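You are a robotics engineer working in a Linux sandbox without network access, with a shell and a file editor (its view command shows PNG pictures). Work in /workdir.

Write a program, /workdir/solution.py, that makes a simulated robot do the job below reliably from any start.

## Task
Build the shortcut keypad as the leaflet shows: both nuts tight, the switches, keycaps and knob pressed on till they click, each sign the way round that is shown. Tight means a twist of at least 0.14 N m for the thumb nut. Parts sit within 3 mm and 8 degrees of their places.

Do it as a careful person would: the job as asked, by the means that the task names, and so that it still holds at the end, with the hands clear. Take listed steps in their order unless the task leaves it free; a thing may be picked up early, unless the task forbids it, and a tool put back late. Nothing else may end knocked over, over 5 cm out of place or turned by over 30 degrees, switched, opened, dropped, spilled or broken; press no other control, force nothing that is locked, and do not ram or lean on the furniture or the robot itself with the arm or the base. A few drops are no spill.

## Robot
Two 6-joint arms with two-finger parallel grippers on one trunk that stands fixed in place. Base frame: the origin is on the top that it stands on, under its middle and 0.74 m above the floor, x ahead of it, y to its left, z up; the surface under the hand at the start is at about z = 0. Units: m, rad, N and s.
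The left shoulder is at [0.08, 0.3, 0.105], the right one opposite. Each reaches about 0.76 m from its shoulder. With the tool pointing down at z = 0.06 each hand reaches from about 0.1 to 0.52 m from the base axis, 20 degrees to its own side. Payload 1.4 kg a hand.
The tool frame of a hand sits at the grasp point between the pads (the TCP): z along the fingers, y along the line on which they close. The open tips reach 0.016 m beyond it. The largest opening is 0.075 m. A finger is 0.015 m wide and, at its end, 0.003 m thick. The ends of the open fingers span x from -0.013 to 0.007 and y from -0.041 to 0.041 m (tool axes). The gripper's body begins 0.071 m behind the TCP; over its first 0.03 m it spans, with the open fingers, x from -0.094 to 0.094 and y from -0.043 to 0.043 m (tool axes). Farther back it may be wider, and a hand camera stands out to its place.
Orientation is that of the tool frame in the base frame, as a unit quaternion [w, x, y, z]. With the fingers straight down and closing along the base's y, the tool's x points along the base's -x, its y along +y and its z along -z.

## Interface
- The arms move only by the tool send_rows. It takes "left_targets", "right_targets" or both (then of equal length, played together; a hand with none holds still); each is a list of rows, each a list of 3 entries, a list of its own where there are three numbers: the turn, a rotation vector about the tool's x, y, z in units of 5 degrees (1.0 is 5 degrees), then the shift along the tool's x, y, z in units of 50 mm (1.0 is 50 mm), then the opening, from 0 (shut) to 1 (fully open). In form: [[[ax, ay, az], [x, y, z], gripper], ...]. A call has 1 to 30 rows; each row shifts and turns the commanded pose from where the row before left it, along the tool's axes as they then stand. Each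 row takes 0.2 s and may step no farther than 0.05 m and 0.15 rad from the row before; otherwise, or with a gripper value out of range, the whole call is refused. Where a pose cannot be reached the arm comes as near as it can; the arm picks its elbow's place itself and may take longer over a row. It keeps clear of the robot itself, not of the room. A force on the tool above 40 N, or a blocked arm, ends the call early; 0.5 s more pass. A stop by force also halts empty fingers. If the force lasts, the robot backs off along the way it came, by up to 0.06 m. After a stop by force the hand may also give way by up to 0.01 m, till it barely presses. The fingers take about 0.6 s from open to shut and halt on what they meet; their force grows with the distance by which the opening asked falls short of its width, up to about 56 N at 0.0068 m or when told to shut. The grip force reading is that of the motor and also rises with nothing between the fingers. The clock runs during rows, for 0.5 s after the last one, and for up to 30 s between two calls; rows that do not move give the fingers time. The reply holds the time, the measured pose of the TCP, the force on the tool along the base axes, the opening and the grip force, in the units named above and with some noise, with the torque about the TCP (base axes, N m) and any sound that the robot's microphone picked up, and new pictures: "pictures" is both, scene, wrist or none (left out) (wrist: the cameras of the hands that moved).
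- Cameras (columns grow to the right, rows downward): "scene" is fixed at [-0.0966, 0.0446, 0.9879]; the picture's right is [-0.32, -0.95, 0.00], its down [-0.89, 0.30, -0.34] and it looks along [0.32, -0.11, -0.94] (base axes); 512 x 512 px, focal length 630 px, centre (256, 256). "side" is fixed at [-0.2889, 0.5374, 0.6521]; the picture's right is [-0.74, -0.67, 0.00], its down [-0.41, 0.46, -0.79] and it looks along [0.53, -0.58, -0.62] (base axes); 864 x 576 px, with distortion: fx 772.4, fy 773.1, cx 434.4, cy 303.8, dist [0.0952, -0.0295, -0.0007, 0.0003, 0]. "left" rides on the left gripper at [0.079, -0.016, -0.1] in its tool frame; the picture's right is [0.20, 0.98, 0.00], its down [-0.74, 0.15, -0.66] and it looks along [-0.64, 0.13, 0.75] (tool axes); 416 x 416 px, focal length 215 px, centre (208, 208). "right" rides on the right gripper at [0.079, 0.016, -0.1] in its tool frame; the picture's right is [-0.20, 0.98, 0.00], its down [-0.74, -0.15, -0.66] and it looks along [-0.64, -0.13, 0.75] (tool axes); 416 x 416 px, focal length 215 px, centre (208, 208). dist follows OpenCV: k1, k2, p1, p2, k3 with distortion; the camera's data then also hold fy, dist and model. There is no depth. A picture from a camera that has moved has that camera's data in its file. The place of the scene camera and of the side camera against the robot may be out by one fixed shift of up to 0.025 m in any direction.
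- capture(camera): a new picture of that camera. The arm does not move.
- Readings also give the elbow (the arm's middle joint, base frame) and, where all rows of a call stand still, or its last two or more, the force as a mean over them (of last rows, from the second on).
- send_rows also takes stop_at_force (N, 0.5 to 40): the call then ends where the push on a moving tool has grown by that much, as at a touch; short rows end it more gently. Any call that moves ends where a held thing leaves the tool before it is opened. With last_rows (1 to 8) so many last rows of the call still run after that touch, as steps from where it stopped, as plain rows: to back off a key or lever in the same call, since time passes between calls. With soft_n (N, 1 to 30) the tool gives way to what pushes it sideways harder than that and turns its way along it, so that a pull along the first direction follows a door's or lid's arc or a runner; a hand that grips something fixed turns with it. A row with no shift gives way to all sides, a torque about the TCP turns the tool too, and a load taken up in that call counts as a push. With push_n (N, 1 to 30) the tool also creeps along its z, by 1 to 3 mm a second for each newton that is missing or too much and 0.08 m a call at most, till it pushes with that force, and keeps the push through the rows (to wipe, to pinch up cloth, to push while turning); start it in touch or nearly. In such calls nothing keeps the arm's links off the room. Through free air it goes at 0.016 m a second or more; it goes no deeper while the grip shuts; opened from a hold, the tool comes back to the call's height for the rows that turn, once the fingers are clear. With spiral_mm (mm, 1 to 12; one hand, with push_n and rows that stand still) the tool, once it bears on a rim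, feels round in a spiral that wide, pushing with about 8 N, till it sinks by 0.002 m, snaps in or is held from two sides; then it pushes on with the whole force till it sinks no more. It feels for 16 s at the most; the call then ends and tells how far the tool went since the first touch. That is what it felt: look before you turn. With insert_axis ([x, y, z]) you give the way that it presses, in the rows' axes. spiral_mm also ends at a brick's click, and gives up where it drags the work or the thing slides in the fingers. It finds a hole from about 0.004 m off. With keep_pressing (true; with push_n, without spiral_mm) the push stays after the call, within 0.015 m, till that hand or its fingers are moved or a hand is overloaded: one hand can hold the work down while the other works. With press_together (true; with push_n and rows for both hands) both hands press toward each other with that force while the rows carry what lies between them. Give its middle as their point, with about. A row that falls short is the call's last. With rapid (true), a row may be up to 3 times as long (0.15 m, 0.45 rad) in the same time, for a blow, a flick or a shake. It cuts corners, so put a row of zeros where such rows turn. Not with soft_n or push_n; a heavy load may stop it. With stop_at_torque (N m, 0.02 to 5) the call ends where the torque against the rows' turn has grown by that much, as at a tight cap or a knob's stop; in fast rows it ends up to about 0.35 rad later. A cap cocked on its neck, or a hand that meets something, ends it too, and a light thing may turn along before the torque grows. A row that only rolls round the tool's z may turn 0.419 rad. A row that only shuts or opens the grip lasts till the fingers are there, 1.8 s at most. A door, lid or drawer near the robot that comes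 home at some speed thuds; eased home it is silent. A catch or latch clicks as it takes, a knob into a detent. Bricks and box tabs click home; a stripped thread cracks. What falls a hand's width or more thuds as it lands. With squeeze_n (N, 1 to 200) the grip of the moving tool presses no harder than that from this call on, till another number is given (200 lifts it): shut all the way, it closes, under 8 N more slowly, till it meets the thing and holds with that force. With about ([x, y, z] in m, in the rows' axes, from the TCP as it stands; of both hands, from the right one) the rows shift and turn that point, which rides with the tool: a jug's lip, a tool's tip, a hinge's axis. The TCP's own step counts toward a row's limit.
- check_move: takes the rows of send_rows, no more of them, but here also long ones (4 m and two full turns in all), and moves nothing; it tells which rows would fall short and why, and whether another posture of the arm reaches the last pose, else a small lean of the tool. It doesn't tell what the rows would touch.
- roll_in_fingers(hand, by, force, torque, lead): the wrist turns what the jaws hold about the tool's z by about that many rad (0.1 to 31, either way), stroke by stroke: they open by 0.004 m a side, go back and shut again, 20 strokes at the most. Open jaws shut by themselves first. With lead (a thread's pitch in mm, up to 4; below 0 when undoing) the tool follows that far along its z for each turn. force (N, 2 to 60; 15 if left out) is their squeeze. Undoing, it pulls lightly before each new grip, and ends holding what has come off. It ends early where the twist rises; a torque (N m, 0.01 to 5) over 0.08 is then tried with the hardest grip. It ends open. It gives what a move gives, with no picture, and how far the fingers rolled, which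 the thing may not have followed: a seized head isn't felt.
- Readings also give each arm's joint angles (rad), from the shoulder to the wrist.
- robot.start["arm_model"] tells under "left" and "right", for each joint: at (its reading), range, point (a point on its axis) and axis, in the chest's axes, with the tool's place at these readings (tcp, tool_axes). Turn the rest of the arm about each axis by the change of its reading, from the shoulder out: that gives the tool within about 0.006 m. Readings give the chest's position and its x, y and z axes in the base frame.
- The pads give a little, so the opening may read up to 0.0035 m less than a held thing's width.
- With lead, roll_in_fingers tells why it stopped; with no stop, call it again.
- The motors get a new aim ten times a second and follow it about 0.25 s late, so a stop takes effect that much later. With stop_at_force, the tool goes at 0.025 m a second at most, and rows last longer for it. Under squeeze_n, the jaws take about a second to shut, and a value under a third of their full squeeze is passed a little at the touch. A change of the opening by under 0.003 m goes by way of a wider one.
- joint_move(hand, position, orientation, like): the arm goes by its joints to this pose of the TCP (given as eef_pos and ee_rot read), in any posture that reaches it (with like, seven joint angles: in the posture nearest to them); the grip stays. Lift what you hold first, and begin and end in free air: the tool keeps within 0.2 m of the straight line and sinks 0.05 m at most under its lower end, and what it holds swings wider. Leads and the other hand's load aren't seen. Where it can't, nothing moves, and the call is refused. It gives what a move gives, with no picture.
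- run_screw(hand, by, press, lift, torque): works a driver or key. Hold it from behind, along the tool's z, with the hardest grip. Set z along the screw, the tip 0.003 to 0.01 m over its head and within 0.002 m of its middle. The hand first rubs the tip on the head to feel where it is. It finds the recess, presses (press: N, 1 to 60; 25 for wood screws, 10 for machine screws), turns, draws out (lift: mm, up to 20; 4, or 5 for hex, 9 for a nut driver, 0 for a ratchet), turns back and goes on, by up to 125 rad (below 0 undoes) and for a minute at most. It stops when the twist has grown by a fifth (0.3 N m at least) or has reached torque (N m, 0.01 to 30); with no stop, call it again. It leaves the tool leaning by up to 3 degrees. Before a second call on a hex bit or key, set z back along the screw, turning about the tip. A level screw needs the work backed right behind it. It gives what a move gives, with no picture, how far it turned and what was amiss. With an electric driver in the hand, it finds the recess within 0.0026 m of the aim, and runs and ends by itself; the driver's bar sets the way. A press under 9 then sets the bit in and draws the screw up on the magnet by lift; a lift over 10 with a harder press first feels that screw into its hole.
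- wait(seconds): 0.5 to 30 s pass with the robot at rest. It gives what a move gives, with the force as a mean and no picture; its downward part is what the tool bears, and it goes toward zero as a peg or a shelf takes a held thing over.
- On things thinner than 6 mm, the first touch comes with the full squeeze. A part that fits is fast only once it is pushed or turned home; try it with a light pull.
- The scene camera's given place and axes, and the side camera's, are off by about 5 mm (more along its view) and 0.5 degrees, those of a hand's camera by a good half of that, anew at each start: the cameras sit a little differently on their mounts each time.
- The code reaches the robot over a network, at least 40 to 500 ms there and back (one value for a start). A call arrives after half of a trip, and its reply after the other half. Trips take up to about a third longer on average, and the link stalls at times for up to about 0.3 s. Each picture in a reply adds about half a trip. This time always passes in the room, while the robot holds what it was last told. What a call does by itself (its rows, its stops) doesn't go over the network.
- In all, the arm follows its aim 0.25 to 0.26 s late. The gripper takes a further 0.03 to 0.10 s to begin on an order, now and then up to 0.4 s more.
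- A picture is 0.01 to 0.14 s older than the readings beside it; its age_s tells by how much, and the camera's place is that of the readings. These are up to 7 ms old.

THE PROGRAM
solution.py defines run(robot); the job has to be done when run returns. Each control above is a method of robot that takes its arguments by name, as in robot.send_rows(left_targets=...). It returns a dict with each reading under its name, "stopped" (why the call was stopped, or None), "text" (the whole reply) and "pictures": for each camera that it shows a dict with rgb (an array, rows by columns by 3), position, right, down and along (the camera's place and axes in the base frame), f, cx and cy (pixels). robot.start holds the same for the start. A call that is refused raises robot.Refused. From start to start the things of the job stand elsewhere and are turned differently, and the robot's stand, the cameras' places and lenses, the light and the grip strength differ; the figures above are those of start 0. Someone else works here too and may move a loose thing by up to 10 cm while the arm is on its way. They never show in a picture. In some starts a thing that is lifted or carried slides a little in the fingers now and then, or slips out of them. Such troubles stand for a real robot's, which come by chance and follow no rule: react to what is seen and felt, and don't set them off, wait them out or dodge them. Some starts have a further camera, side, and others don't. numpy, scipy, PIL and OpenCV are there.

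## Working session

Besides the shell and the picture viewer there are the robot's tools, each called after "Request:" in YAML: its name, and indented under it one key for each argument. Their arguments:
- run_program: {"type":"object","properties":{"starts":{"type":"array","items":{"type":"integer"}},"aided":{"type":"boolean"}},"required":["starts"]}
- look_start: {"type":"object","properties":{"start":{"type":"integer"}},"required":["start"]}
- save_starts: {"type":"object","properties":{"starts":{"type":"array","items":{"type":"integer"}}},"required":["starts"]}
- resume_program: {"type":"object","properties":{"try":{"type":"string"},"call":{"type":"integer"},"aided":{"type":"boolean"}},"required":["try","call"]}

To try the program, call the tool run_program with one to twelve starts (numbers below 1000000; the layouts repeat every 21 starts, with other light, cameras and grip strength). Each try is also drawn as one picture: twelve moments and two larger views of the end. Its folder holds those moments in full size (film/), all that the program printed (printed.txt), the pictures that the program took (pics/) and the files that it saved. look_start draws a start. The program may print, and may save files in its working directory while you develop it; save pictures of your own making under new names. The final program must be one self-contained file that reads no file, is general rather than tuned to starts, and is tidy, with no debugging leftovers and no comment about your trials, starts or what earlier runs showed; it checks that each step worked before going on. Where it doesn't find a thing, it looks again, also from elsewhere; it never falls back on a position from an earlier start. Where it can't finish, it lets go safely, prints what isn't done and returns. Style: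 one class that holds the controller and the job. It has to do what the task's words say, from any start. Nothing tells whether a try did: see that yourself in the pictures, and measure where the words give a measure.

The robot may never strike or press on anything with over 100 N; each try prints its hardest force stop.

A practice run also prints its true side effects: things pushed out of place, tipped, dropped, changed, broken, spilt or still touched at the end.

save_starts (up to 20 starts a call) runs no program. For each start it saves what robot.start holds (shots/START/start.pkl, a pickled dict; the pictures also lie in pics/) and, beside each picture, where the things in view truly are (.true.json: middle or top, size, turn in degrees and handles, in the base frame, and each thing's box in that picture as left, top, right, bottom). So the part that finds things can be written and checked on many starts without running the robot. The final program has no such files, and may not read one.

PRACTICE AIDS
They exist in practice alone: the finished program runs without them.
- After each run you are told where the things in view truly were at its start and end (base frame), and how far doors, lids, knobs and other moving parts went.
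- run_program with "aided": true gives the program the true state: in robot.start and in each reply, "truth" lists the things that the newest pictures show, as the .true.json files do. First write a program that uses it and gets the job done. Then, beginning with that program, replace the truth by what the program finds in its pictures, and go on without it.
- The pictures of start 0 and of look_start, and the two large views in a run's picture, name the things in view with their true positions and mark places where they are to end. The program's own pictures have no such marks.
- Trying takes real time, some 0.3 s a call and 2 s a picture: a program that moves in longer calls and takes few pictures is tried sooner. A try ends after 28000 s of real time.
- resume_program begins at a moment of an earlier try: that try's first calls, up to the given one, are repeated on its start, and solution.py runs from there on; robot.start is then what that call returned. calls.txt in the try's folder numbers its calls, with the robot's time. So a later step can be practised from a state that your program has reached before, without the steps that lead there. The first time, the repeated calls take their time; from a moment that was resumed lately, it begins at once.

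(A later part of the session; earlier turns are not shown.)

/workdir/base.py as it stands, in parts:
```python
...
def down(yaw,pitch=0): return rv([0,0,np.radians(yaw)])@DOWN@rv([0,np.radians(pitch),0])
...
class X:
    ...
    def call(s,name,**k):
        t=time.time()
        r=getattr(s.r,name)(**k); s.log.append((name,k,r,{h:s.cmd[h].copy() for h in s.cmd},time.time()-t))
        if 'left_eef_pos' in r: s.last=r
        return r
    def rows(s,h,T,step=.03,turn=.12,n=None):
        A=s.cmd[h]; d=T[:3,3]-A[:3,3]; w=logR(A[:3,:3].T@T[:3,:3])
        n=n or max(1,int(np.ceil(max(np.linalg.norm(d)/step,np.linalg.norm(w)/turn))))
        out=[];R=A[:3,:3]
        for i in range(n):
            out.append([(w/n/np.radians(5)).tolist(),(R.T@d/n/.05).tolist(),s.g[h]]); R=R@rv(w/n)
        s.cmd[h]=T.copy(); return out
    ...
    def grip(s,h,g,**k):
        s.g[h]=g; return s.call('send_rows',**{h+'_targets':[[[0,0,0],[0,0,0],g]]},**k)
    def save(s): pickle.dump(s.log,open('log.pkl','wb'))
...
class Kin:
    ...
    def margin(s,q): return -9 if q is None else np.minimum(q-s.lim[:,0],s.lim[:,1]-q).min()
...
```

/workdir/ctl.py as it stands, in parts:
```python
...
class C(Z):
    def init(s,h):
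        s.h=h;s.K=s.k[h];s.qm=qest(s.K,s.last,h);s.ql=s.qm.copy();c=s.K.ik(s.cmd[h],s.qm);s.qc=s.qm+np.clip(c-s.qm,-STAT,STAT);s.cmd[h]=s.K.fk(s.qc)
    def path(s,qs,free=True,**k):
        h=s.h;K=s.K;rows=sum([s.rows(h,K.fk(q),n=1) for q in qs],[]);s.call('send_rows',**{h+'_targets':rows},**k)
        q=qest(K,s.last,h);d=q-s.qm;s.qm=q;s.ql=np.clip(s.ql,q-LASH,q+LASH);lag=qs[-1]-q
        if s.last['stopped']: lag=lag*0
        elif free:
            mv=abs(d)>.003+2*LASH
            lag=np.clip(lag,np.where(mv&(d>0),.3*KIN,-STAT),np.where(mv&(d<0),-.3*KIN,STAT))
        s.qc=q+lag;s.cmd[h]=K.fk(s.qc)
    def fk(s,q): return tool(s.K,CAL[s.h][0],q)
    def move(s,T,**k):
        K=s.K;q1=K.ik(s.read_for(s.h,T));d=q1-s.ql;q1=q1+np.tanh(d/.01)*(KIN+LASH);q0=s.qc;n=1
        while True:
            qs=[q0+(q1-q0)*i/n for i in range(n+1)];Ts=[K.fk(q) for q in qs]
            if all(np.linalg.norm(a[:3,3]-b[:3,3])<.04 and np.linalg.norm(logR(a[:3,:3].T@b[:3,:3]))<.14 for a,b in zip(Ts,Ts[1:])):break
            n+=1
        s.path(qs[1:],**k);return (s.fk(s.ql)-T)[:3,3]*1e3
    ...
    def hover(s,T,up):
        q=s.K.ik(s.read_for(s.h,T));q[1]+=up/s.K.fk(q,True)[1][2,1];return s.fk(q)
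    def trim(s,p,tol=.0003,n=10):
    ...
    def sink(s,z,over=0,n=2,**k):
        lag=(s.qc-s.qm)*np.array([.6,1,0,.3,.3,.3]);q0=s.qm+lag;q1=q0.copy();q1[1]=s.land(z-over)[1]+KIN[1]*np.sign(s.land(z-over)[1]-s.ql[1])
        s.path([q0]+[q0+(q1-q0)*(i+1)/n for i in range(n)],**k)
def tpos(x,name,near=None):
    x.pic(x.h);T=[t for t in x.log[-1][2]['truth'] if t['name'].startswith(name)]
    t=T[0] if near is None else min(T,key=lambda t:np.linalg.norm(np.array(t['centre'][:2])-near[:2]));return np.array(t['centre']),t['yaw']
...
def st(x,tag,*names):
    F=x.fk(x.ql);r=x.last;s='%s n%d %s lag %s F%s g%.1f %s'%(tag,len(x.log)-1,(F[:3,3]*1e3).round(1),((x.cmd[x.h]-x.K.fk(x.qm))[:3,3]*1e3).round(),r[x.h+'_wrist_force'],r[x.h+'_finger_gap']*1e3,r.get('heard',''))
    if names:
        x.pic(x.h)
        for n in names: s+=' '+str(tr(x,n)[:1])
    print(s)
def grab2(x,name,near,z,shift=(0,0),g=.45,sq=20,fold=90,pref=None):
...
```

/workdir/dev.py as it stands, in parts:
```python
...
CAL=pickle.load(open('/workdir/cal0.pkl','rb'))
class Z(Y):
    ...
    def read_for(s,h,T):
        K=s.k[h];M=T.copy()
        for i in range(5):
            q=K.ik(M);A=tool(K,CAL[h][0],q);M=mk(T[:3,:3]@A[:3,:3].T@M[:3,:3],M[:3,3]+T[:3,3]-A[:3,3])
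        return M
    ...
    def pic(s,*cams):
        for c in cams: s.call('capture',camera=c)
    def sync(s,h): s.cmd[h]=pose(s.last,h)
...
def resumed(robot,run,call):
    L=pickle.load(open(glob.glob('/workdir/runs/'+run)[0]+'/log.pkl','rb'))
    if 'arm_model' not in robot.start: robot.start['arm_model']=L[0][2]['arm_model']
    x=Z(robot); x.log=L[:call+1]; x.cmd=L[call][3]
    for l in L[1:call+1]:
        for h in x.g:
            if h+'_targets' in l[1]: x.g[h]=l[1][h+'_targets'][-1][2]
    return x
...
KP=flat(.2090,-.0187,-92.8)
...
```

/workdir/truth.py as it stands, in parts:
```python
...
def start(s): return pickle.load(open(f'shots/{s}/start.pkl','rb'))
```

```bash
cd /workdir; cat vis0.py; echo ------; cat dev.py; echo -----; cat calib0.py; echo ----; cat truth.py; cat last.py
```

```text
from base import *
import cv2
from scipy.ndimage import map_coordinates
def camT(p): return mk(Rot.from_matrix(np.c_[p['right'],p['down'],p['along']]).as_matrix(),p['position'])
def proj(Tco,P,f=215.2,c=207.5):
    Q=P@Tco[:3,:3].T+Tco[:3,3]; return Q[:,:2]/np.maximum(Q[:,2:],1e-3)*f+c
def rect(img,Tco,z,x0,x1,y0,y1,res):
    xs=np.arange(x0,x1,res);ys=np.arange(y1,y0,-res);X,Y_=np.meshgrid(xs,ys)
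    uv=proj(Tco,np.c_[X.ravel(),Y_.ravel(),np.full(X.size,z)]).reshape(*X.shape,2).astype(np.float32)
    return cv2.remap(img,uv[...,0],uv[...,1],cv2.INTER_CUBIC)
def poly(pts,z,step=.003,closed=True):
    pts=np.array(pts,float);P=[];T=[]
    for a,b in zip(pts,np.roll(pts,-1,0) if closed else pts[1:]):
        n=max(1,int(round(np.linalg.norm(b-a)/step)));t=(np.arange(n)+.5)/n
        P.append(np.c_[a+t[:,None]*(b-a),np.full(n,z)]);T.append(np.tile(np.r_[(b-a)/np.linalg.norm(b-a),0],(n,1)))
    return np.vstack(P),np.vstack(T)
def box(cx,cy,w,h,z,cut=0,step=.003):
    o=[]
    for a,b in [((-w/2+cut,-h/2),(w/2-cut,-h/2)),((w/2,-h/2+cut),(w/2,h/2-cut)),((w/2-cut,h/2),(-w/2+cut,h/2)),((-w/2,h/2-cut),(-w/2,-h/2+cut))]:
        o.append(poly(np.array([a,b])+[cx,cy],z,step,False))
    return cat(o)
def circ(cx,cy,r,z,n=12):
    a=np.arange(n)*2*np.pi/n; return np.c_[cx+r*np.cos(a),cy+r*np.sin(a),np.full(n,z)],np.c_[-np.sin(a),np.cos(a),0*a]
def cat(o): return np.vstack([a[0] for a in o]),np.vstack([a[1] for a in o])
def se3(d): return mk(rv(d[3:]),d[:3])
def edges(img,mask,Tco,P,T,r):
    uv=proj(Tco,P);t=proj(Tco,P+T*1e-4)-uv;t/=np.linalg.norm(t,axis=1)[:,None]+1e-12;n=np.c_[t[:,1],-t[:,0]]
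    s=np.arange(-r-1,r+1.01,.25)
    prof=0
    for k in(-1,0,1):
        G=(uv[:,None]+n[:,None]*s[None,:,None]+t[:,None]*k*.8).astype(np.float32)
        prof=prof+cv2.remap(img,G[...,0],G[...,1],cv2.INTER_CUBIC)/3
    g=np.linalg.norm(prof[:,4:]-prof[:,:-4],axis=2);s=s[2:-2]
    sc=np.sqrt(g)*np.exp(-.5*(s/r)**2); pk=np.zeros_like(g,bool);pk[:,1:-1]=(g[:,1:-1]>=g[:,:-2])&(g[:,1:-1]>g[:,2:]);sc=sc*pk
    i=sc.argmax(1).clip(1,len(s)-2);a=np.arange(len(P));den=g[a,i-1]-2*g[a,i]+g[a,i+1]
    off=s[i]+.25*.5*(g[a,i-1]-g[a,i+1])/np.where(den<0,den,-1e9)
    ui=uv.round().astype(int).clip(0,415);ok=(sc.max(1)>0)&(uv>3).all(1)&(uv<412).all(1)&mask[ui[:,1],ui[:,0]]
    return uv+n*off[:,None],n,ok*g[a,i]/(g[a,i]+10)
def track(img,mask,Tco,P,T,rs=(8,6,4,3,2,2,1.5),prior=1e-3):
    for r in rs:
        e,n,w=edges(img,mask,Tco,P,T,r)
        for it in range(3):
            uv=proj(Tco,P);res=((e-uv)*n).sum(1)
            J=np.stack([((proj(Tco@se3(np.eye(6)[k]*1e-6),P)-uv)*n).sum(1)/1e-6 for k in range(6)],1)
            W=w/(1+(res/(r*.3))**2)
            Tco=Tco@se3(np.linalg.solve(J.T@(J*W[:,None])+np.diag([1e4]*3+[300]*3),J.T@(W*res)))
    return Tco,(w*(abs(res)<.7)).sum(),res,w
def coarse(img,mask,Tco,P,T,R=40,st=2):
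    gx=cv2.Sobel(img,-1,1,0)/8;gy=cv2.Sobel(img,-1,0,1)/8;Z=((gx+1j*gy)**2).sum(2);Z=Z/(abs(Z)+30)*mask
    Z=cv2.GaussianBlur(Z.real,(0,0),1.5)+1j*cv2.GaussianBlur(Z.imag,(0,0),1.5);Z=np.pad(Z,1)
    out=[]
    import itertools
    for a,b,c in itertools.product(np.arange(-9,9.1,.75),np.arange(-9,9.1,.75),[-4,-2,0,2,4]):
        M=mk(rv(np.radians([a,b,c])),[0,0,0])@Tco
        uv=proj(M,P[::3]);t=proj(M,P[::3]+T[::3]*1e-4)-uv;nn=(t[:,1]-1j*t[:,0])**2;nn/=abs(nn)+1e-20
        ui=(uv.round().astype(int)+1).clip(0,417);out.append(((Z[ui[:,1],ui[:,0]]*nn.conj()).real.sum(),M))
    out.sort(key=lambda o:-o[0]);return [o[1] for o in out[:4]]
def draw(img,Tco,P,k=2,col=(255,0,0),im=None):
    if im is None: im=cv2.resize(img.astype(np.uint8),None,fx=k,fy=k,interpolation=cv2.INTER_CUBIC)
    for u in proj(Tco,P): cv2.circle(im,tuple(((u+.5)*k-.5).round().clip(-9,9999).astype(int).tolist()),1,col,-1)
    return im
def flat(x,y,yaw,z=0): return mk(rv([0,0,np.radians(yaw)]),[x,y,z])
def load(run):
    L=pickle.load(open(run+'/log.pkl','rb')); out=[]; r=L[0][2]
    for n,l in enumerate(L):
        if n==0: continue
        if 'left_eef_pos' in l[2]: r=l[2]
        for h,p in l[2]['pictures'].items():
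            if h in('left','right'): out.append(dict(h=h,call=n,img=p['rgb'],C=camT(p),q=jq(r,h),T=pose(r,h),cmd=l[3][h],gap=r[h+'_finger_gap'],F=r[h+'_wrist_force']))
    return L[0][2],out
------
import sys; sys.path.insert(0,'/workdir')
from calib0 import *
CAL=pickle.load(open('/workdir/cal0.pkl','rb'))
class Z(Y):
    def show(s,h): pass
    def q(s,h): return s.k[h].ik(pose(s.last,h),jq(s.last,h))
    def true(s,h): return tool(s.k[h],CAL[h][0],s.q(h))
    def read_for(s,h,T):
        K=s.k[h];M=T.copy()
        for i in range(5):
            q=K.ik(M);A=tool(K,CAL[h][0],q);M=mk(T[:3,:3]@A[:3,:3].T@M[:3,:3],M[:3,3]+T[:3,3]-A[:3,3])
        return M
    def say(s,h,tag=''):
        T=s.true(h);r=s.last
        print(tag,len(s.log)-1,(T[:3,3]*1e3).round(1),'lag',((s.cmd[h]-pose(r,h))[:3,3]*1e3).round(1),'F',r[h+'_wrist_force'],'gap',r[h+'_finger_gap'],r[h+'_finger_force'],r['stopped'],[(k,v) for k,v in r.items() if k not in s.r.start and k not in('truth',) and 'mean' not in k and 'allow' not in k])
    def to(s,h,p,R,tol=.0004,**k):
        M=s.read_for(h,mk(R,p))
        if np.linalg.norm(M[:3,3]-s.cmd[h][:3,3])>.06 or np.linalg.norm(logR(M[:3,:3].T@s.cmd[h][:3,:3]))>.3: s.goj(h,M[:3,3],M[:3,:3])
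        else: s.go(h,M[:3,3],M[:3,:3],step=.01)
        K=s.k[h];qt=K.ik(M,jq(s.last,h))
        for i in range(8):
            A=pose(s.last,h);e=M[:3,3]-A[:3,3]
            if np.linalg.norm(e)<tol: break
            qc=K.ik(s.cmd[h],jq(s.last,h))
            C=K.fk(qc+(qt-qest(K,s.last,h))); s.go(h,C[:3,3],C[:3,:3])
        s.say(h,'to i%d e%.1f'%(i,np.linalg.norm(e)*1e3))
    def pic(s,*cams):
        for c in cams: s.call('capture',camera=c)
    def sync(s,h): s.cmd[h]=pose(s.last,h)
    def rel(s,h,d,**k):
        s.go(h,s.cmd[h][:3,3]+d,**k)
    def still(s,h,n,**k):
        return s.call('send_rows',**{h+'_targets':[[[0,0,0],[0,0,0],s.g[h]]]*n},**k)
def truth(robot,name,i=0): return [t for t in robot.start['truth'] if t['name'].startswith(name)][i]
def resumed(robot,run,call):
    L=pickle.load(open(glob.glob('/workdir/runs/'+run)[0]+'/log.pkl','rb'))
    if 'arm_model' not in robot.start: robot.start['arm_model']=L[0][2]['arm_model']
    x=Z(robot); x.log=L[:call+1]; x.cmd=L[call][3]
    for l in L[1:call+1]:
        for h in x.g:
            if h+'_targets' in l[1]: x.g[h]=l[1][h+'_targets'][-1][2]
    return x
import glob
xs=np.arange(-.06,.061,.024)
PLATE=cat([box(0,0,.214,.048,0,.005)]+[box(x,0,.0144,.0144,0,.001) for x in xs]+[circ(x,0,.0028,0,8) for x in(-.095,.095)])
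BOARD=cat([box(0,0,.21,.044,0,.004)]+[box(x,.013,.0045,.003,0) for x in xs]+[box(x,0,.003,.003,0) for x in xs[:5]]+[circ(x,0,.0065,0.001,12) for x in(-.095,.095)])
KP=flat(.2090,-.0187,-92.8)
def inhand(x,h,mod,G):
    x.pic(h);img=x.log[-1][2]['pictures'][h]['rgb'].astype(np.float32);Xc=CAL[h][1];mask=np.ones((416,416),bool)
    b=max((track(img,mask,M,*mod) for M in coarse(img,mask,inv(Xc)@G,*mod)),key=lambda o:o[1]);G=Xc@b[0];W=inv(KP)@x.true(h)@G
    print(' inhand',int(b[1]),(G[:3,3]*1e3).round(1),np.degrees(logR(G[:3,:3]@DOWN.T)).round(2),'holes',(W@[-.095,0,0,1]*1e3).round(1)[:3],(W@[.095,0,0,1]*1e3).round(1)[:3])
    return G
def toT(x,h,T,tol=.0004): x.to(h,T[:3,3],T[:3,:3],tol)
def find(x,h,name,near):
    x.pic(h);T=[t for t in x.log[-1][2]['truth'] if t['name'].startswith(name)]
    t=min(T,key=lambda t:np.linalg.norm(np.array(t['centre'][:2])-near));return np.array(t['centre'][:2]),t['yaw']
def lower(x,h,d,f,tag='down'):
    x.rel(h,[0,0,-d],step=.002,stop_at_force=f); st=x.last['stopped']
    if st: x.sync(h)
    T=inv(KP)@x.true(h);print(tag,len(x.log)-1,(T[:3,3]*1e3).round(1),x.last[h+'_wrist_force'],x.last[h+'_finger_gap'],(st or '')[25:60],extra(x));return st
def extra(x): return [(k,v) for k,v in x.last.items() if k not in x.r.start and k not in('truth',) and 'mean' not in k and 'allow' not in k and 'stopped' not in k]
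def rep(x,h,tag):
    T=inv(KP)@x.true(h);print(tag,len(x.log)-1,(T[:3,3]*1e3).round(1),np.degrees(logR(T[:3,:3]@DOWN.T)).round(1),x.last[h+'_wrist_force'],x.last[h+'_ft_torque'][2],x.last[h+'_finger_gap'],x.last['stopped'],extra(x))
def tr(x,name):
    return [(t['centre'],t['yaw']) for t in x.log[-1][2].get('truth',[]) if t['name'].startswith(name)]
def fetch(x,h,name,near,z,g=.45,sq=20,fold=90,pref=None):
    az=np.degrees(np.arctan2(near[1]-(.3 if h=='left' else -.3),near[0]-.06));x.g[h]=g
    x.to(h,[*near,.08],down(az),.003);p,yaw=find(x,h,name,near)
    pref=az if pref is None else pref
    yaw=pref+(yaw-pref+fold/2)%fold-fold/2;R=down(yaw)
    x.to(h,[*p,.045],R,.001);x.pic(h);x.to(h,[*p,z],R,.001);x.pic(h)
    x.grip(h,0,squeeze_n=sq);rep(x,h,'grip');x.to(h,[*p,.08],R,.003);x.pic(h);print(tr(x,name))
-----
from vis0 import *
from scipy.optimize import least_squares
def tau(K,q):
    T,J,A,P=K.fk(q,True)
    com=[(1.3,(P[1]+P[2])/2,1),(1.2,(P[2]+P[3])/2,2),(.4,P[3],3),(.4,P[4],4),(.7,T[:3,3]-.12*T[:3,2]-.04*T[:3,0],5)]
    return np.array([sum(A[j]@np.cross(c-P[j],[0,0,-9.81*m]) for m,c,k in com if k>=j) for j in range(6)])
def tool(K,z,q): return se3(z[18:24])@K.fk(q+z[:6]+z[12:18]*tau(K,q))
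if __name__=='__main__':
  am,V0,masks=pickle.load(open('runs/004_start0/cal.pkl','rb'));out={}
  for h in('left','right'):
    K=Kin({'arm_model':am},h)
    V=[v for v in V0[:30]+V0[79:109] if v['h']==h and v['n']>200 and v['n']>.75*v['nv']]
    X0=np.mean([inv(v['T'])@v['C'] for v in V],0);X0=mk(Rot.from_matrix(X0[:3,:3]).as_matrix(),X0[:3,3])
    for v in V: v['q']=K.ik(v['C']@inv(X0),v['q']);v['qc']=K.ik(v['cmd'],v['q']);v['tau']=tau(K,v['q'])
    def res(z):
        o=[]
        for v in V:
            M=se3(z[18:24])@K.fk(v['q']+z[:6]+z[12:18]*v['tau']+z[24:30]*np.tanh((v['qc']-v['q'])/.002))@X0@se3(z[6:12]);aim=inv(v['Ct'])@np.r_[.33,-.05,.01,1];o.append(np.r_[((M-v['Ct'])@aim)[:3]*1e3,np.degrees(logR(M[:3,:3]@v['Ct'][:3,:3].T))*2])
        return np.r_[np.ravel(o),z/np.r_[[.1]*6,[.002]*3,[.005]*3,[.001,.001,.001,.02,.02,.001],[.01]*3,[.003]*3,[.003]*6]*.3]
    z=least_squares(res,np.zeros(30),loss='soft_l1',f_scale=.5).x;out[h]=(z,X0@se3(z[6:12]));print((z*1e3).round(1))
  pickle.dump(out,open('cal0.pkl','wb'))
----
import json, glob, pickle, numpy as np
def things(s):
    out=[]
    for f in sorted(glob.glob(f'shots/{s}/pics/*.true.json')):
        for t in json.load(open(f))['things']:
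            if not any(o['name']==t['name'] and o['centre']==t['centre'] for o in out): out.append(t)
    return out
def start(s): return pickle.load(open(f'shots/{s}/start.pkl','rb'))
import sys,glob
from mont import *
# usage: last.py run cam idxs cols scale [crop]
run=sorted(glob.glob('runs/*'))[-1] if sys.argv[1]=='-' else glob.glob('runs/'+sys.argv[1])[0]
fs=[f for f in sorted(glob.glob(run+'/pics/*.png')) if any(f.endswith(c+'.png') for c in sys.argv[2].split(','))]
sel=eval('np.array(fs)[%s]'%sys.argv[3]);print(run,len(fs),[f.split('/')[-1] for f in sel])
mont([str(f) for f in sel],int(sys.argv[4]),'view/a.png',float(sys.argv[5]),eval(sys.argv[6]) if len(sys.argv)>6 else None)
```

View /workdir/start0/pics/000_scene.png

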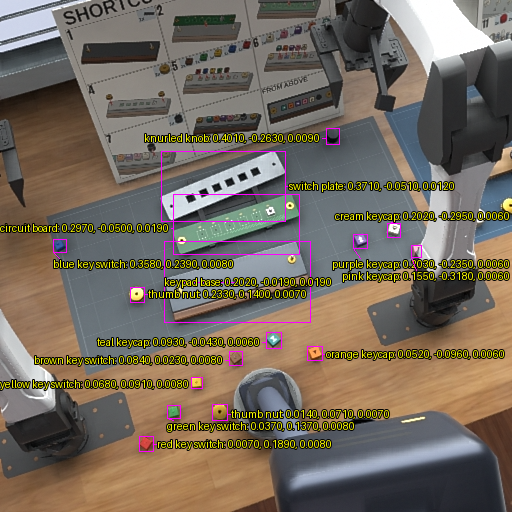

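```bash
cd /workdir; cat solution.py; ls runs; cat mont.py lg.py; tail -30 runs/015_start0/calls.txt; cat runs/015_start0/printed.txt | tail -40
```

```text
import sys,os,re; sys.path.insert(0,'/workdir')
from ctl import *
def run(robot):
    x=C(robot);out=[];job=int(os.getcwd().split('start')[-1]);h,sg=(('left',1),('right',-1))[job%2]
    try:
        o='right' if h=='left' else 'left';x.init(o);x.move(mk(down(-40*sg),[.3,-.5*sg,.1]))
        x.g[h]=.42;x.init(h);x.move(mk(down(-15*sg),[.33,.22*sg,.08]));c0=x.cmd[h].copy();K=x.k[h];q0=K.ik(c0)
        if job<4: jobs=[((.06,.3),a,rel,p,.2,.05) for a in(-118,-90,-60,-45,-20,20,55) for rel in range(-105,106,15) for p in(-30,-15,0,15,30,40)]
        else: jobs=[((0,0),a,rel,p,.17,.05) for a in(-80,-55,-20,15,55,80) for rel in range(-105,106,15) for p in(-30,-15,0,15,30)]
        for c,a,rel,p,r0,r1 in jobs:
            u=np.array([np.cos(np.radians(a)),sg*np.sin(np.radians(a)),0]);c=np.array([c[0],c[1]*sg,.02]);e=c+u*.08
            az=np.degrees(np.arctan2(e[1]-.3*sg,e[0]-.06));R=down(az+rel*sg,p);rs=np.arange(r0,r1,-.006)
            st=c+u*r0;st[0]+=.06;q1=K.ik(mk(R,st))
            if K.margin(q1)<0: out.append((h,tuple(c),a,rel,p,rs,R,None));continue
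            x.cmd[h]=c0.copy();rows=sum([x.rows(h,K.fk(q0+(q1-q0)*f),n=1) for f in(.33,.67,1)],[])
            for r in rs: rows+=x.rows(h,mk(R,c+u*r),n=1)
            out.append((h,tuple(c),a,rel,p,rs,R,robot.check_move(**{h+'_targets':rows})['text']))
    finally: pickle.dump(out,open('chk.pkl','wb'))
003_start0
004_start0
004_start21
005_start0
006_start0
007_start0
008_start0
009_start0
010_start0
010_start3
011_start0
012_start0
013_start0
014_start0
015_start0
016_start0
017_start0
018_start0
019_start0
020_start0
021_start0
021_start5
022_start0
022_start5
022_start9
023_start0
024_start0
025_start0
026_start0
027_start0
028_start0
029_start0
030_start0
030_start21
031_start2
031_start4
import sys, cv2, numpy as np
def mont(files, cols, out, scale=1.0, crop=None):
    ims=[]
    for f in files:
        im=cv2.imread(f) if isinstance(f,str) else f
        if im is None: continue
        if crop: im=im[crop[1]:crop[3],crop[0]:crop[2]]
        if scale!=1: im=cv2.resize(im,None,fx=scale,fy=scale,interpolation=cv2.INTER_CUBIC if scale>1 else cv2.INTER_AREA)
        ims.append(im)
    h=max(i.shape[0] for i in ims); w=max(i.shape[1] for i in ims)
    rows=(len(ims)+cols-1)//cols
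    M=np.zeros((rows*h,cols*w,3),np.uint8)
    for k,i in enumerate(ims):
        M[(k//cols)*h:(k//cols)*h+i.shape[0],(k%cols)*w:(k%cols)*w+i.shape[1]]=i
    cv2.imwrite(out,M)
import pickle,numpy as np,sys,glob
L=pickle.load(open(glob.glob('runs/'+sys.argv[1]+'*')[0]+'/log.pkl','rb'));h=sys.argv[2]
for i in range(int(sys.argv[3]),min(len(L),int(sys.argv[4]))):
    l=L[i];r=l[2]
    if 'left_eef_pos' in r: print(i,l[0],r[h+'_eef_pos'],(l[3][h][:3,3]).round(3),np.array(r[h+'_joint angles'])[[0,1,3,4,5,6]].round(2),[k+str(r[k]) for k in r if k not in L[0][2] and 'mean' not in k and 'allow' not in k and k!='truth'])
121 160.3 s send_rows
122 163.0 s send_rows
123 166.8 s send_rows
124 166.9 s capture
125 169.6 s send_rows
126 173.6 s send_rows
127 176.4 s send_rows
128 180.3 s send_rows
129 182.8 s send_rows
130 186.7 s send_rows
131 189.2 s send_rows
132 192.9 s send_rows
133 194.3 s send_rows
134 195.6 s send_rows
135 196.9 s send_rows
136 198.2 s send_rows
137 199.5 s send_rows
138 200.8 s send_rows
139 202.1 s send_rows
140 203.4 s send_rows
141 204.7 s send_rows
142 206.0 s send_rows
143 207.4 s send_rows
144 208.8 s send_rows
145 210.1 s send_rows
146 211.4 s send_rows
147 212.6 s send_rows
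148 213.8 s send_rows
149 214.6 s send_rows
150 214.8 s capture
grip [-97.9   0.6  47. ] q6 -0.526 lag6 -0.5 -0.06 25.9  [] [-92.0, -93.0]
t [-97.3   0.5  47. ] q6 -0.528 lag6 -25.4 -0.01 26.1  [] [-92.0, -93.0]
t [-97.    0.1  47.1] q6 -0.539 lag6 -40.0 0.11 26.3  [] [-92.0, -93.0]
t [-96.8   0.3  47.1] q6 -0.563 lag6 -43.2 0.12 25.6  [] [-92.0, -94.0]
t [-96.8   0.3  47.1] q6 -0.590 lag6 -41.8 0.13 25.8  [] [-92.0, -95.0]
t [-96.8   0.4  46.9] q6 -0.621 lag6 -37.7 0.11 26.5  [] [-92.0, -96.0]
t [-96.9   0.2  47.2] q6 -0.644 lag6 -41.6 0.11 26.2  [] [-92.0, -98.0]
t [-96.8   0.2  47.2] q6 -0.667 lag6 -45.5 0.12 25.9  [] [-92.0, -99.0]
t [-96.8   0.3  47.2] q6 -0.691 lag6 -47.7 0.16 25.6  [] [-92.0, -101.0]
t [-96.8   0.4  47.2] q6 -0.719 lag6 -46.9 0.11 25.9  [] [-92.0, -102.0]
t [-96.9   0.4  47.2] q6 -0.747 lag6 -45.6 0.15 26.4  [] [-92.0, -104.0]
t [-96.8   0.4  47.2] q6 -0.768 lag6 -50.9 0.17 26.3  [] [-92.0, -105.0]
t [-96.7   0.4  47.2] q6 -0.791 lag6 -55.5 0.18 26.9  [] [-92.0, -106.0]
t [-96.6   0.5  47.2] q6 -0.820 lag6 -53.3 0.19 26.4  [] [-92.0, -108.0]
t [-96.9   0.5  47.1] q6 -0.846 lag6 -54.5 0.22 26.4  [] [-92.0, -109.0]
```

```bash
cd /workdir; ls runs/027_start0 runs/014_start0; for r in 014 015 027 029; do echo "== $r"; cat runs/${r}_start0/solution.py 2>/dev/null | head -60; done; cat runs/027_start0/printed.txt | tail -40
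```

```text
runs/014_start0:
calls.txt
film
film.png
log.pkl
pics
printed.txt
solution.py

runs/027_start0:
calls.txt
film
film.png
log.pkl
pics
printed.txt
solution.py
== 014
import sys; sys.path.insert(0,'/workdir')
from dev import *
def run(robot):
    x=resumed(robot,'012_start0',102); h='left';K=x.k[h]
    s=(KP@[-.095,0,0,1])[:2]
    def sweep(y0,y1,z0,z1,n):
        rows=[]
        for i in range(1,n+1):
            rows+=x.rows(h,x.read_for(h,mk(down(y0+(y1-y0)*i/n),[*s,z0+(z1-z0)*i/n])),n=1)
        return rows
    def state(tag):
        r=x.last;qc=K.ik(x.cmd[h],jq(r,h));T=inv(KP)@x.true(h)
        print(tag,r['clock'],(T[:3,3]*1e3).round(1),'q6 %.2f lag6 %.1f'%(jq(r,h)[5],(qc-qest(K,r,h))[5]*1e3),r[h+'_ft_torque'][2],r[h+'_finger_gap'],r[h+'_finger_force'],(r['stopped'] or '')[20:70])
    try:
      x.sync(h);az=-56;A,B=az+85,az-85
      x.call('send_rows',left_targets=sweep(-60,B,.047,.046,4),rapid=True,squeeze_n=10);state('first')
      for i in range(16):
        x.g[h]=.42;rows=[[[0,0,0],[0,0,0],.42]]+sweep(B,A,.046,.046,7)
        x.call('send_rows',left_targets=rows,rapid=True);state('  back')
        x.g[h]=0;rows=[[[0,0,0],[0,0,0],0]]+sweep(A,B,.046,.044,7)
        x.call('send_rows',left_targets=rows,rapid=True,stop_at_torque=.1);state('turn')
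        if i%4==0 or x.last['stopped']: x.pic(h);print([ (t['centre'],t['yaw']) for t in x.log[-1][2]['truth'] if t['name'][:5] in('thumb','keypa')][:2])
        if x.last['stopped']: print(x.last['stopped'],extra(x));break
    finally: x.save()
== 015
import sys; sys.path.insert(0,'/workdir')
from dev import *
def run(robot):
    x=resumed(robot,'014_start0',132); h='left';K=x.k[h]
    def state(tag):
        r=x.last;qc=K.ik(x.cmd[h],jq(r,h));T=inv(KP)@x.true(h);q=qest(K,r,h)
        print(tag,(T[:3,3]*1e3).round(1),'q6 %.3f lag6 %.1f'%(q[5],(qc-q)[5]*1e3),r[h+'_ft_torque'][2],r[h+'_finger_force'],(r['stopped'] or '')[20:70],extra(x),[t['yaw'] for t in r.get('truth',[]) if t['name'][:5] in('thumb','keypa')][:2])
    try:
      x.sync(h);x.grip(h,0,squeeze_n=30);state('grip')
      for i in range(14):
        T=x.cmd[h]@mk(rv([0,0,.03]),[0,0,0])
        x.go(h,T[:3,3],T[:3,:3],still=2,pictures='wrist' if i%2 else 'none');state('t')
      x.grip(h,.5);x.rel(h,[0,0,.03]);x.pic(h)
    finally: x.save()
== 027
import sys; sys.path.insert(0,'/workdir')
from ctl import *
def run(robot):
    x=resumed(robot,'012_start0',72); x.__class__=C;h='left';x.init(h)
    np.set_printoptions(suppress=True,linewidth=200)
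    try:
      grab(x,'blue',[.358,.239],.0225)
      probe(x,'blue',np.array([.2100,.0173]),down(-92.4),.047,[(0,2.4),(0,1.8),(0,1.2),(0,.6),(0,0),(0,-.6),(-.8,0),(.8,0)],[.005],.0445)
      press(x,.008);st(x,'press','blue');press(x,-.012);st(x,'ease','blue')
      x.g[h]=.35;x.path([x.qc]);st(x,'open','blue');press(x,-.03);st(x,'up','blue')
    finally: x.save()
== 029
import sys; sys.path.insert(0,'/workdir')
from ctl import *
def run(robot):
    x=resumed(robot,'012_start0',72); x.__class__=C;h='left';x.init(h)
    np.set_printoptions(suppress=True,linewidth=200)
    try:
      grab2(x,'blue',[.358,.239],.0225,(.005,.001));R=down(-92.4)
      probe(x,'blue',np.array([.2102,.0165]),R,.047,[(0,0),(0,-.8),(0,.8),(-.8,0),(.8,0),(0,-1.6),(-.8,-.8),(.8,-.8)],[.005],.0445)
      press(x,.008);st(x,'press','blue');press(x,-.012);st(x,'ease','blue')
      x.g[h]=.35;x.path([x.qc]);st(x,'open','blue');press(x,-.03);st(x,'up','blue')
      poke(x,[.2102,.0165,.052],R,'blue')
    finally: x.save()
grip 88 [-263.9  135.6   22.7] [  0.3  -0.8 106.8] [0.1, 0.9, 0.7] -0.04 0.0148 None []
(array([0.359, 0.239, 0.059]), 14.0)
inhand [ -1.5  -6.3 -14.2]
inhand [ -1.5  -6.5 -14.2]
inhand [ -0.6  -5.9 -13.9]
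(0, 2.4) n107 | [-0.5  3.9 46.9] 1N  | [-0.3  3.6 46.5] 4N  (array([0.209, 0.022, 0.033]), -92.0)
(0, 1.8) n118 | [-0.1  2.5 46.7] 1N  | [-0.1  2.1 46.4] 5N  (array([0.21 , 0.021, 0.033]), -92.0)
(0, 1.2) n124 | [-0.   1.8 46.9] 0N  | [-0.   1.2 46.6] 4N  (array([0.21 , 0.02 , 0.033]), -92.0)
(0, 0.6) n135 | [-0.4  1.  46.3] 5N  | [-0.3  1.  46.2] 5N  (array([0.209, 0.019, 0.033]), -92.0)
(0, 0) n148 | [-0.4  0.1 46.4] 4N  | [-0.3 -0.  46.2] 5N  (array([0.21 , 0.018, 0.033]), -92.0)
(0, -0.6) n153 | [-0.3  0.2 46.4] 2N  | [-0.1  0.  46.2] 4N  (array([0.209, 0.018, 0.033]), -92.0)
(-0.8, 0) n161 | [-0.4 -0.7 46.3] 1N  | [-0.2 -0.9 46.1] 4N  (array([0.209, 0.018, 0.033]), -92.0)
(0.8, 0) n175 | [ 0.9  0.7 46.1] 3N  | [ 0.9  0.5 45.9] 4N  (array([0.21 , 0.019, 0.033]), -92.0)
press n178 [212.2  23.7  45.3] lag [  0.   1. -16.] F[0.0, -1.4, 9.3] g14.8  [([0.211, 0.019, 0.032], -92.0)]
ease n180 [212.2  24.1  45.9] lag [ 0.  1. -5.] F[-1.1, -0.2, 3.7] g14.8  [([0.211, 0.019, 0.033], -92.0)]
open n182 [212.1  24.4  44.2] lag [ 0.  1. -3.] F[0.1, 0.9, -0.4] g26.6  [([0.21, 0.016, 0.03], -95.0)]
up n184 [210.8  26.7  65.8] lag [ 2. -2.  5.] F[-0.1, 0.4, -1.7] g26.6  [([0.21, 0.016, 0.03], -95.0)]
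```

```bash
cd /workdir; cat > solution.py <<'EOF'
import sys; sys.path.insert(0,'/workdir')
from ctl import *
def ok(x,Ts):
    h=x.h;c0=x.cmd[h].copy();K=x.K;rows=[];q=x.qc
    for T in Ts:
        q1=K.ik(T)
        if K.margin(q1)<.05: x.cmd[h]=c0;return False
        for f in(.25,.5,.75,1): rows+=x.rows(h,K.fk(q+(q1-q)*f),n=1)
        q=q1
    x.cmd[h]=c0;return 'every row is in reach' in x.r.check_move(**{h+'_targets':rows})['text']
def screw(x,s):
    h=x.h;K=x.K;az=np.degrees(np.arctan2(s[1]-(.3 if h=='left' else -.3),s[0]-.06));A,B=az+85,az-85
    def sweep(y0,y1,z0,z1,n): return sum([x.rows(h,x.read_for(h,mk(down(y0+(y1-y0)*i/n),[*s,z0+(z1-z0)*i/n])),n=1) for i in range(1,n+1)],[])
    x.sync(h);x.call('send_rows',**{h+'_targets':sweep(az,B,.047,.046,4)},rapid=True,squeeze_n=10)
    for i in range(18):
        x.g[h]=.42;x.call('send_rows',**{h+'_targets':[[[0,0,0],[0,0,0],.42]]+sweep(B,A,.046,.046,7)},rapid=True)
        x.g[h]=0;x.call('send_rows',**{h+'_targets':[[[0,0,0],[0,0,0],0]]+sweep(A,B,.046,.044,7)},rapid=True,stop_at_torque=.1)
        if x.last['stopped']: break
    x.sync(h);x.init(h);st(x,'stop %d'%i,'thumb');x.grip(h,0,squeeze_n=30)
    for i in range(12):
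        T=x.cmd[h]@mk(rv([0,0,.05]),[0,0,0]);x.go(h,T[:3,3],T[:3,:3],still=2);print(' t',x.last[h+'_ft_torque'][2],jq(x.last,h)[5])
        if abs(x.last[h+'_ft_torque'][2])>.25: break
    x.grip(h,.45);x.init(h)
def run(robot):
    x=resumed(robot,'015_start0',150); x.__class__=C;h='left';x.init(h)
    np.set_printoptions(suppress=True,linewidth=200)
    try:
      x.grip(h,.45);x.init(h);T=x.fk(x.ql);T[2,3]=.09;x.move(T);x.move(mk(down(40),[.3,.5,.1]))
      h='right';x.init(h);x.g[h]=.5;x.move(mk(down(60),[.2,-.05,.12]));n=np.array([.014,.071,.019])
      C_=[]
      for p in(0,15,25,35):
        for yaw in range(0,200,15):
            R=down(yaw,p);Ts=[x.read_for(h,mk(R,n+d)) if x.K.ik(mk(R,n+d)) is not None else None for d in([.09,0,.07],[0,0,.06],[0,0,0],[-.004,0,0],[0,-.004,0])]
            if all(T is not None for T in Ts) and ok(x,Ts): C_.append((p,yaw))
      print(C_);p,yaw=C_[len([c for c in C_ if c[0]==C_[0][0]])//2];R=down(yaw,p)
      x.move(mk(R,n+[.09,0,.07]));x.move(mk(R,n+[0,0,.05]));t,_=tpos(x,'thumb',n);print(t);n[:2]=t[:2]
      x.move(mk(R,n+[0,0,.02]));x.pic(h);x.move(mk(R,n));x.pic(h);x.grip(h,0,squeeze_n=20);st(x,'grip')
      x.move(mk(R,n+[0,0,.06]));x.move(mk(R,n+[.09,0,.07]));st(x,'up','thumb')
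      g=np.array([.27,-.2,.019]);R=down(30,p);x.move(mk(R,g+[0,0,.07]));x.move(mk(R,g+[0,0,.01]));x.move(mk(R,g));st(x,'set','thumb');x.grip(h,.5);x.move(mk(R,g+[0,0,.05]))
      grab2(x,'thumb',g[:2],.020,g=.5,fold=1)
      s=(KP@[.095,0,0,1])[:2];az=np.degrees(np.arctan2(s[1]+.3,s[0]-.06))
      x.move(mk(down(az),[*s,.08]));T=x.fk(x.ql);d=(tpos(x,'thumb',T[:3,3])[0]-T[:3,3])[:2];print('inhand',d)
      for o in[(0,0),(1,0),(-1,0),(0,1),(0,-1),(1,1),(-1,1),(1,-1),(-1,-1)]:
        p=np.r_[s-d+np.array(o)*1e-3,.055];x.move(x.hover(mk(down(az),p),.012));x.move(x.hover(mk(down(az),p),.007));x.trim(p);x.sink(.055,.008,free=False);st(x,'nut %s'%(o,),'thumb')
        if x.fk(x.ql)[2,3]<.053: break
      screw(x,p[:2]);T=x.fk(x.ql);T[2,3]=.09;x.move(T);x.pic(h,'scene');print([(t['name'],t['centre'],t['yaw']) for t in x.log[-1][2]['truth']])
      x.move(mk(down(-40),[.3,-.5,.1]))
    finally: x.save()
EOF
```

```text
(no output)
```

Request:
resume_program:
  try: "runs/015_start0"
  call: 150
  aided: true

```text
start 0: the program crashed; ended at 232 s after 25 calls; force stops 0; side effects: none; picture: runs/032_start0/film.png
truly, at the start (base frame, m): keypad base middle [0.202, -0.019, 0.019], turned -92.0 degrees; circuit board middle [0.297, -0.05, 0.019], turned -90.0 degrees; switch plate middle [0.371, -0.051, 0.012], turned -85.0 degrees; thumb nut middle [0.233, 0.14, 0.007], turned -83.0 degrees; thumb nut middle [0.014, 0.071, 0.007], turned 162.0 degrees; red key switch middle [0.007, 0.189, 0.008], turned -52.0 degrees; blue key switch middle [0.358, 0.239, 0.008], turned 14.0 degrees; yellow key switch middle [0.068, 0.091, 0.008], turned -13.0 degrees; green key switch middle [0.037, 0.137, 0.008], turned -5.0 degrees; brown key switch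 middle [0.084, 0.023, 0.008], turned -74.0 degrees; teal keycap middle [0.093, -0.043, 0.006], turned 22.0 degrees; orange keycap middle [0.052, -0.096, 0.006], turned -179.0 degrees; purple keycap middle [0.203, -0.235, 0.006], turned 2.0 degrees; pink keycap middle [0.155, -0.318, 0.006], turned 169.0 degrees; cream keycap middle [0.202, -0.295, 0.006], turned 50.0 degrees; knurled knob middle [0.401, -0.263, 0.009], turned 60.0 degrees
truly, at the end (base frame, m): keypad base middle [0.201, -0.018, 0.019], turned -92.0 degrees; circuit board middle [0.208, -0.018, 0.027], turned -92.0 degrees; switch plate middle [0.208, -0.019, 0.023], turned -92.0 degrees; thumb nut middle [0.212, 0.076, 0.032], turned -110.0 degrees; thumb nut middle [0.014, 0.071, 0.007], turned 162.0 degrees; red key switch middle [0.007, 0.189, 0.008], turned -52.0 degrees; blue key switch middle [0.358, 0.239, 0.008], turned 14.0 degrees; yellow key switch middle [0.068, 0.091, 0.008], turned -13.0 degrees; green key switch middle [0.037, 0.137, 0.008], turned -5.0 degrees; brown key switch middle [0.084, 0.023, 0.008], turned -74.0 degrees; teal keycap middle [0.093, -0.043, 0.006], turned 22.0 degrees; orange keycap middle [0.052, -0.096, 0.006], turned -179.0 degrees; purple keycap middle [0.203, -0.235, 0.006], turned 2.0 degrees; pink keycap middle [0.155, -0.318, 0.006], turned 169.0 degrees; cream keycap middle [0.202, -0.295, 0.006], turned 50.0 degrees; knurled knob middle [0.401, -0.263, 0.009], turned 60.0 degrees
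Traceback (most recent call last):
  File "solution.py", line 33, in run
    R=down(yaw,p);Ts=[x.read_for(h,mk(R,n+d)) if x.K.ik(mk(R,n+d)) is not None else None for d in([.09,0,.07],[0,0,.06],[0,0,0],[-.004,0,0],[0,-.004,0])]
                      ~~~~~~~~~~^^^^^^^^^^^^^
  File "/workdir/dev.py", line 11, in read_for
    q=K.ik(M);A=tool(K,CAL[h][0],q);M=mk(T[:3,:3]@A[:3,:3].T@M[:3,:3],M[:3,3]+T[:3,3]-A[:3,3])
                ~~~~^^^^^^^^^^^^^^^
  File "/workdir/calib0.py", line 7, in tool
    def tool(K,z,q): return se3(z[18:24])@K.fk(q+z[:6]+z[12:18]*tau(K,q))
                                               ~^~~~~~
TypeError: unsupported operand type(s) for +: 'NoneType' and 'float'
```

```bash
cd /workdir; python3 - <<'EOF'
s=open('solution.py').read()
s=s.replace("""R=down(yaw,p);Ts=[x.read_for(h,mk(R,n+d)) if x.K.ik(mk(R,n+d)) is not None else None for d in([.09,0,.07],[0,0,.06],[0,0,0],[-.004,0,0],[0,-.004,0])]
            if all(T is not None for T in Ts) and ok(x,Ts): C_.append((p,yaw))""","""R=down(yaw,p)
            try: Ts=[x.read_for(h,mk(R,n+d)) for d in([.09,0,.07],[0,0,.06],[0,0,0],[-.002,0,0],[0,-.002,0])]
            except TypeError: continue
            if ok(x,Ts): C_.append((p,yaw))""")
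open('solution.py','w').write(s)
EOF
```

```text
(no output)
```

Request:
resume_program:
  try: "runs/015_start0"
  call: 150
  aided: true

```text
start 0: the program crashed; ended at 232 s after 27 calls; force stops 0; side effects: none; picture: runs/033_start0/film.png
truly, at the start (base frame, m): keypad base middle [0.202, -0.019, 0.019], turned -92.0 degrees; circuit board middle [0.297, -0.05, 0.019], turned -90.0 degrees; switch plate middle [0.371, -0.051, 0.012], turned -85.0 degrees; thumb nut middle [0.233, 0.14, 0.007], turned -83.0 degrees; thumb nut middle [0.014, 0.071, 0.007], turned 162.0 degrees; red key switch middle [0.007, 0.189, 0.008], turned -52.0 degrees; blue key switch middle [0.358, 0.239, 0.008], turned 14.0 degrees; yellow key switch middle [0.068, 0.091, 0.008], turned -13.0 degrees; green key switch middle [0.037, 0.137, 0.008], turned -5.0 degrees; brown key switch middle [0.084, 0.023, 0.008], turned -74.0 degrees; teal keycap middle [0.093, -0.043, 0.006], turned 22.0 degrees; orange keycap middle [0.052, -0.096, 0.006], turned -179.0 degrees; purple keycap middle [0.203, -0.235, 0.006], turned 2.0 degrees; pink keycap middle [0.155, -0.318, 0.006], turned 169.0 degrees; cream keycap middle [0.202, -0.295, 0.006], turned 50.0 degrees; knurled knob middle [0.401, -0.263, 0.009], turned 60.0 degrees
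truly, at the end (base frame, m): keypad base middle [0.201, -0.018, 0.019], turned -92.0 degrees; circuit board middle [0.208, -0.018, 0.027], turned -92.0 degrees; switch plate middle [0.208, -0.019, 0.023], turned -92.0 degrees; thumb nut middle [0.212, 0.076, 0.032], turned -110.0 degrees; thumb nut middle [0.014, 0.071, 0.007], turned 162.0 degrees; red key switch middle [0.007, 0.189, 0.008], turned -52.0 degrees; blue key switch middle [0.358, 0.239, 0.008], turned 14.0 degrees; yellow key switch middle [0.068, 0.091, 0.008], turned -13.0 degrees; green key switch middle [0.037, 0.137, 0.008], turned -5.0 degrees; brown key switch middle [0.084, 0.023, 0.008], turned -74.0 degrees; teal keycap middle [0.093, -0.043, 0.006], turned 22.0 degrees; orange keycap middle [0.052, -0.096, 0.006], turned -179.0 degrees; purple keycap middle [0.203, -0.235, 0.006], turned 2.0 degrees; pink keycap middle [0.155, -0.318, 0.006], turned 169.0 degrees; cream keycap middle [0.202, -0.295, 0.006], turned 50.0 degrees; knurled knob middle [0.401, -0.263, 0.009], turned 60.0 degrees
[]
Traceback (most recent call last):
  File "solution.py", line 37, in run
    print(C_);p,yaw=C_[len([c for c in C_ if c[0]==C_[0][0]])//2];R=down(yaw,p)
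                    ~~^^^^^^^^^^^^^^^^^^^^^^^^^^^^^^^^^^^^^^^^^^^
IndexError: list index out of range
```

```bash
cd /workdir; cat > t11.py <<'EOF'
from ctl import *
from truth import start
np.set_printoptions(suppress=True,linewidth=200,precision=3)
S=start(0)
for h in('left','right'):
    K=Kin(S,h);print(h,K.lim,K.ax,K.pt,K.at,K.T0,sep='\n')
n=np.array([.014,.071,.019])
for p in(0,15,25):
  for yaw in range(0,200,30):
    q=K.ik(mk(down(yaw,p),n));print(p,yaw,q,K.margin(q))
print(CAL['right'][0],CAL['left'][0])
EOF
python3 t11.py; grep -v capture runs/033_start0/calls.txt | tail -5
```

```text
left
[[-2.583  3.019]
 [-1.536  2.059]
 [ 0.035  3.054]
 [-1.536  1.536]
 [ 0.035  3.107]
 [-2.059  2.059]]
[[ 0.     0.    -1.   ]
 [ 0.009  1.     0.   ]
 [ 0.009  1.     0.   ]
 [ 0.009  1.     0.   ]
 [ 1.    -0.009 -0.015]
 [ 0.015  0.007  1.   ]]
[[0.06  0.3   0.064]
 [0.08  0.3   0.105]
 [0.193 0.299 0.344]
 [0.445 0.297 0.357]
 [0.483 0.296 0.283]
 [0.443 0.296 0.248]]
[0.009 0.443 1.313 1.401 1.563 0.012]
[[-1.    -0.003 -0.015  0.397]
 [-0.003  1.    -0.007  0.295]
 [ 0.015 -0.007 -1.     0.118]
 [ 0.     0.     0.     1.   ]]
right
[[-2.583  3.019]
 [-1.536  2.059]
 [ 0.035  3.054]
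 [-1.536  1.536]
 [ 0.035  3.107]
 [-2.059  2.059]]
[[ 0.     0.     1.   ]
 [-0.01   1.     0.   ]
 [-0.01   1.     0.   ]
 [-0.01   1.     0.   ]
 [-0.999 -0.01   0.037]
 [-0.037  0.007 -0.999]]
[[ 0.06  -0.3    0.064]
 [ 0.08  -0.3    0.105]
 [ 0.196 -0.299  0.342]
 [ 0.448 -0.296  0.362]
 [ 0.484 -0.296  0.287]
 [ 0.444 -0.296  0.253]]
[0.01  0.456 1.274 1.448 1.563 0.009]
[[-0.999 -0.    -0.037  0.395]
 [-0.001  1.     0.007 -0.295]
 [ 0.037  0.007 -0.999  0.124]
 [ 0.     0.     0.     1.   ]]
0 0 [1.576 0.443 1.708 0.99  1.571 1.576] 0.48305794711809025
0 30 [1.591 0.524 1.586 1.031 1.571 1.068] 0.5044200468092319
0 60 [1.63  0.587 1.487 1.068 1.571 0.582] 0.46809799564539745
0 90 [1.681 0.617 1.438 1.086 1.571 0.111] 0.44962154435672397
0 120 [ 1.736  0.606  1.456  1.079  1.571 -0.359] 0.4564859075555081
0 150 [ 1.782  0.557  1.535  1.05   1.571 -0.836] 0.4858285840047485
0 180 [ 1.809  0.482  1.65   1.009  1.571 -1.333] 0.5264110154730681
15 0 [1.465 0.481 1.723 0.965 1.31  1.461] 0.570684819918124
15 30 [1.503 0.668 1.427 1.194 1.354 0.963] 0.34158179733944105
15 60 [1.578 0.822 1.165 1.381 1.439 0.516] 0.15487902158672417
15 90 [1.671 0.903 1.022 1.477 1.545 0.097] 0.058866892105919444
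15 120 [ 1.768  0.873  1.077  1.441  1.654 -0.316] 0.0950360228376641
15 150 [ 1.853  0.747  1.295  1.29   1.751 -0.747] 0.24562339538841527
15 180 [ 1.912  0.571  1.584  1.076  1.817 -1.219] 0.46020252048062926
25 0 [1.4   0.533 1.718 0.97  1.141 1.382] 0.5661936381363505
25 30 [1.456 0.783 1.307 1.322 1.225 0.884] 0.21370087552002648
25 60 [1.551 1.01  0.904 1.616 1.365 0.464] -0.07982484174757176
25 90 [1.666 1.164 0.613 1.8   1.53  0.087] -0.26384088254472915
25 120 [ 1.784  1.099  0.738  1.723  1.7   -0.283] -0.18741479614683576
25 150 [ 1.891  0.894  1.113  1.469  1.855 -0.678] 0.06650292508060573
25 180 [ 1.969  0.653  1.526  1.141  1.971 -1.136] 0.39452914453145826
[-0.015  0.001  0.007 -0.063 -0.057  0.041 -0.001  0.001  0.001 -0.004 -0.003 -0.001  0.     0.001 -0.     0.01   0.029  0.    -0.012 -0.006 -0.    -0.004 -0.012 -0.    -0.003 -0.    -0.    -0.001
 -0.001 -0.001] [ 0.011  0.003 -0.002  0.03   0.013  0.    -0.002 -0.002  0.     0.006 -0.001  0.001  0.     0.001  0.     0.018  0.03   0.     0.012  0.002 -0.005  0.002 -0.013 -0.    -0.003 -0.001 -0.    -0.001
 -0.002 -0.001]
173 230.0 s check_move
174 230.9 s check_move
175 231.2 s check_move
176 232.0 s check_move
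177 232.2 s check_move
```

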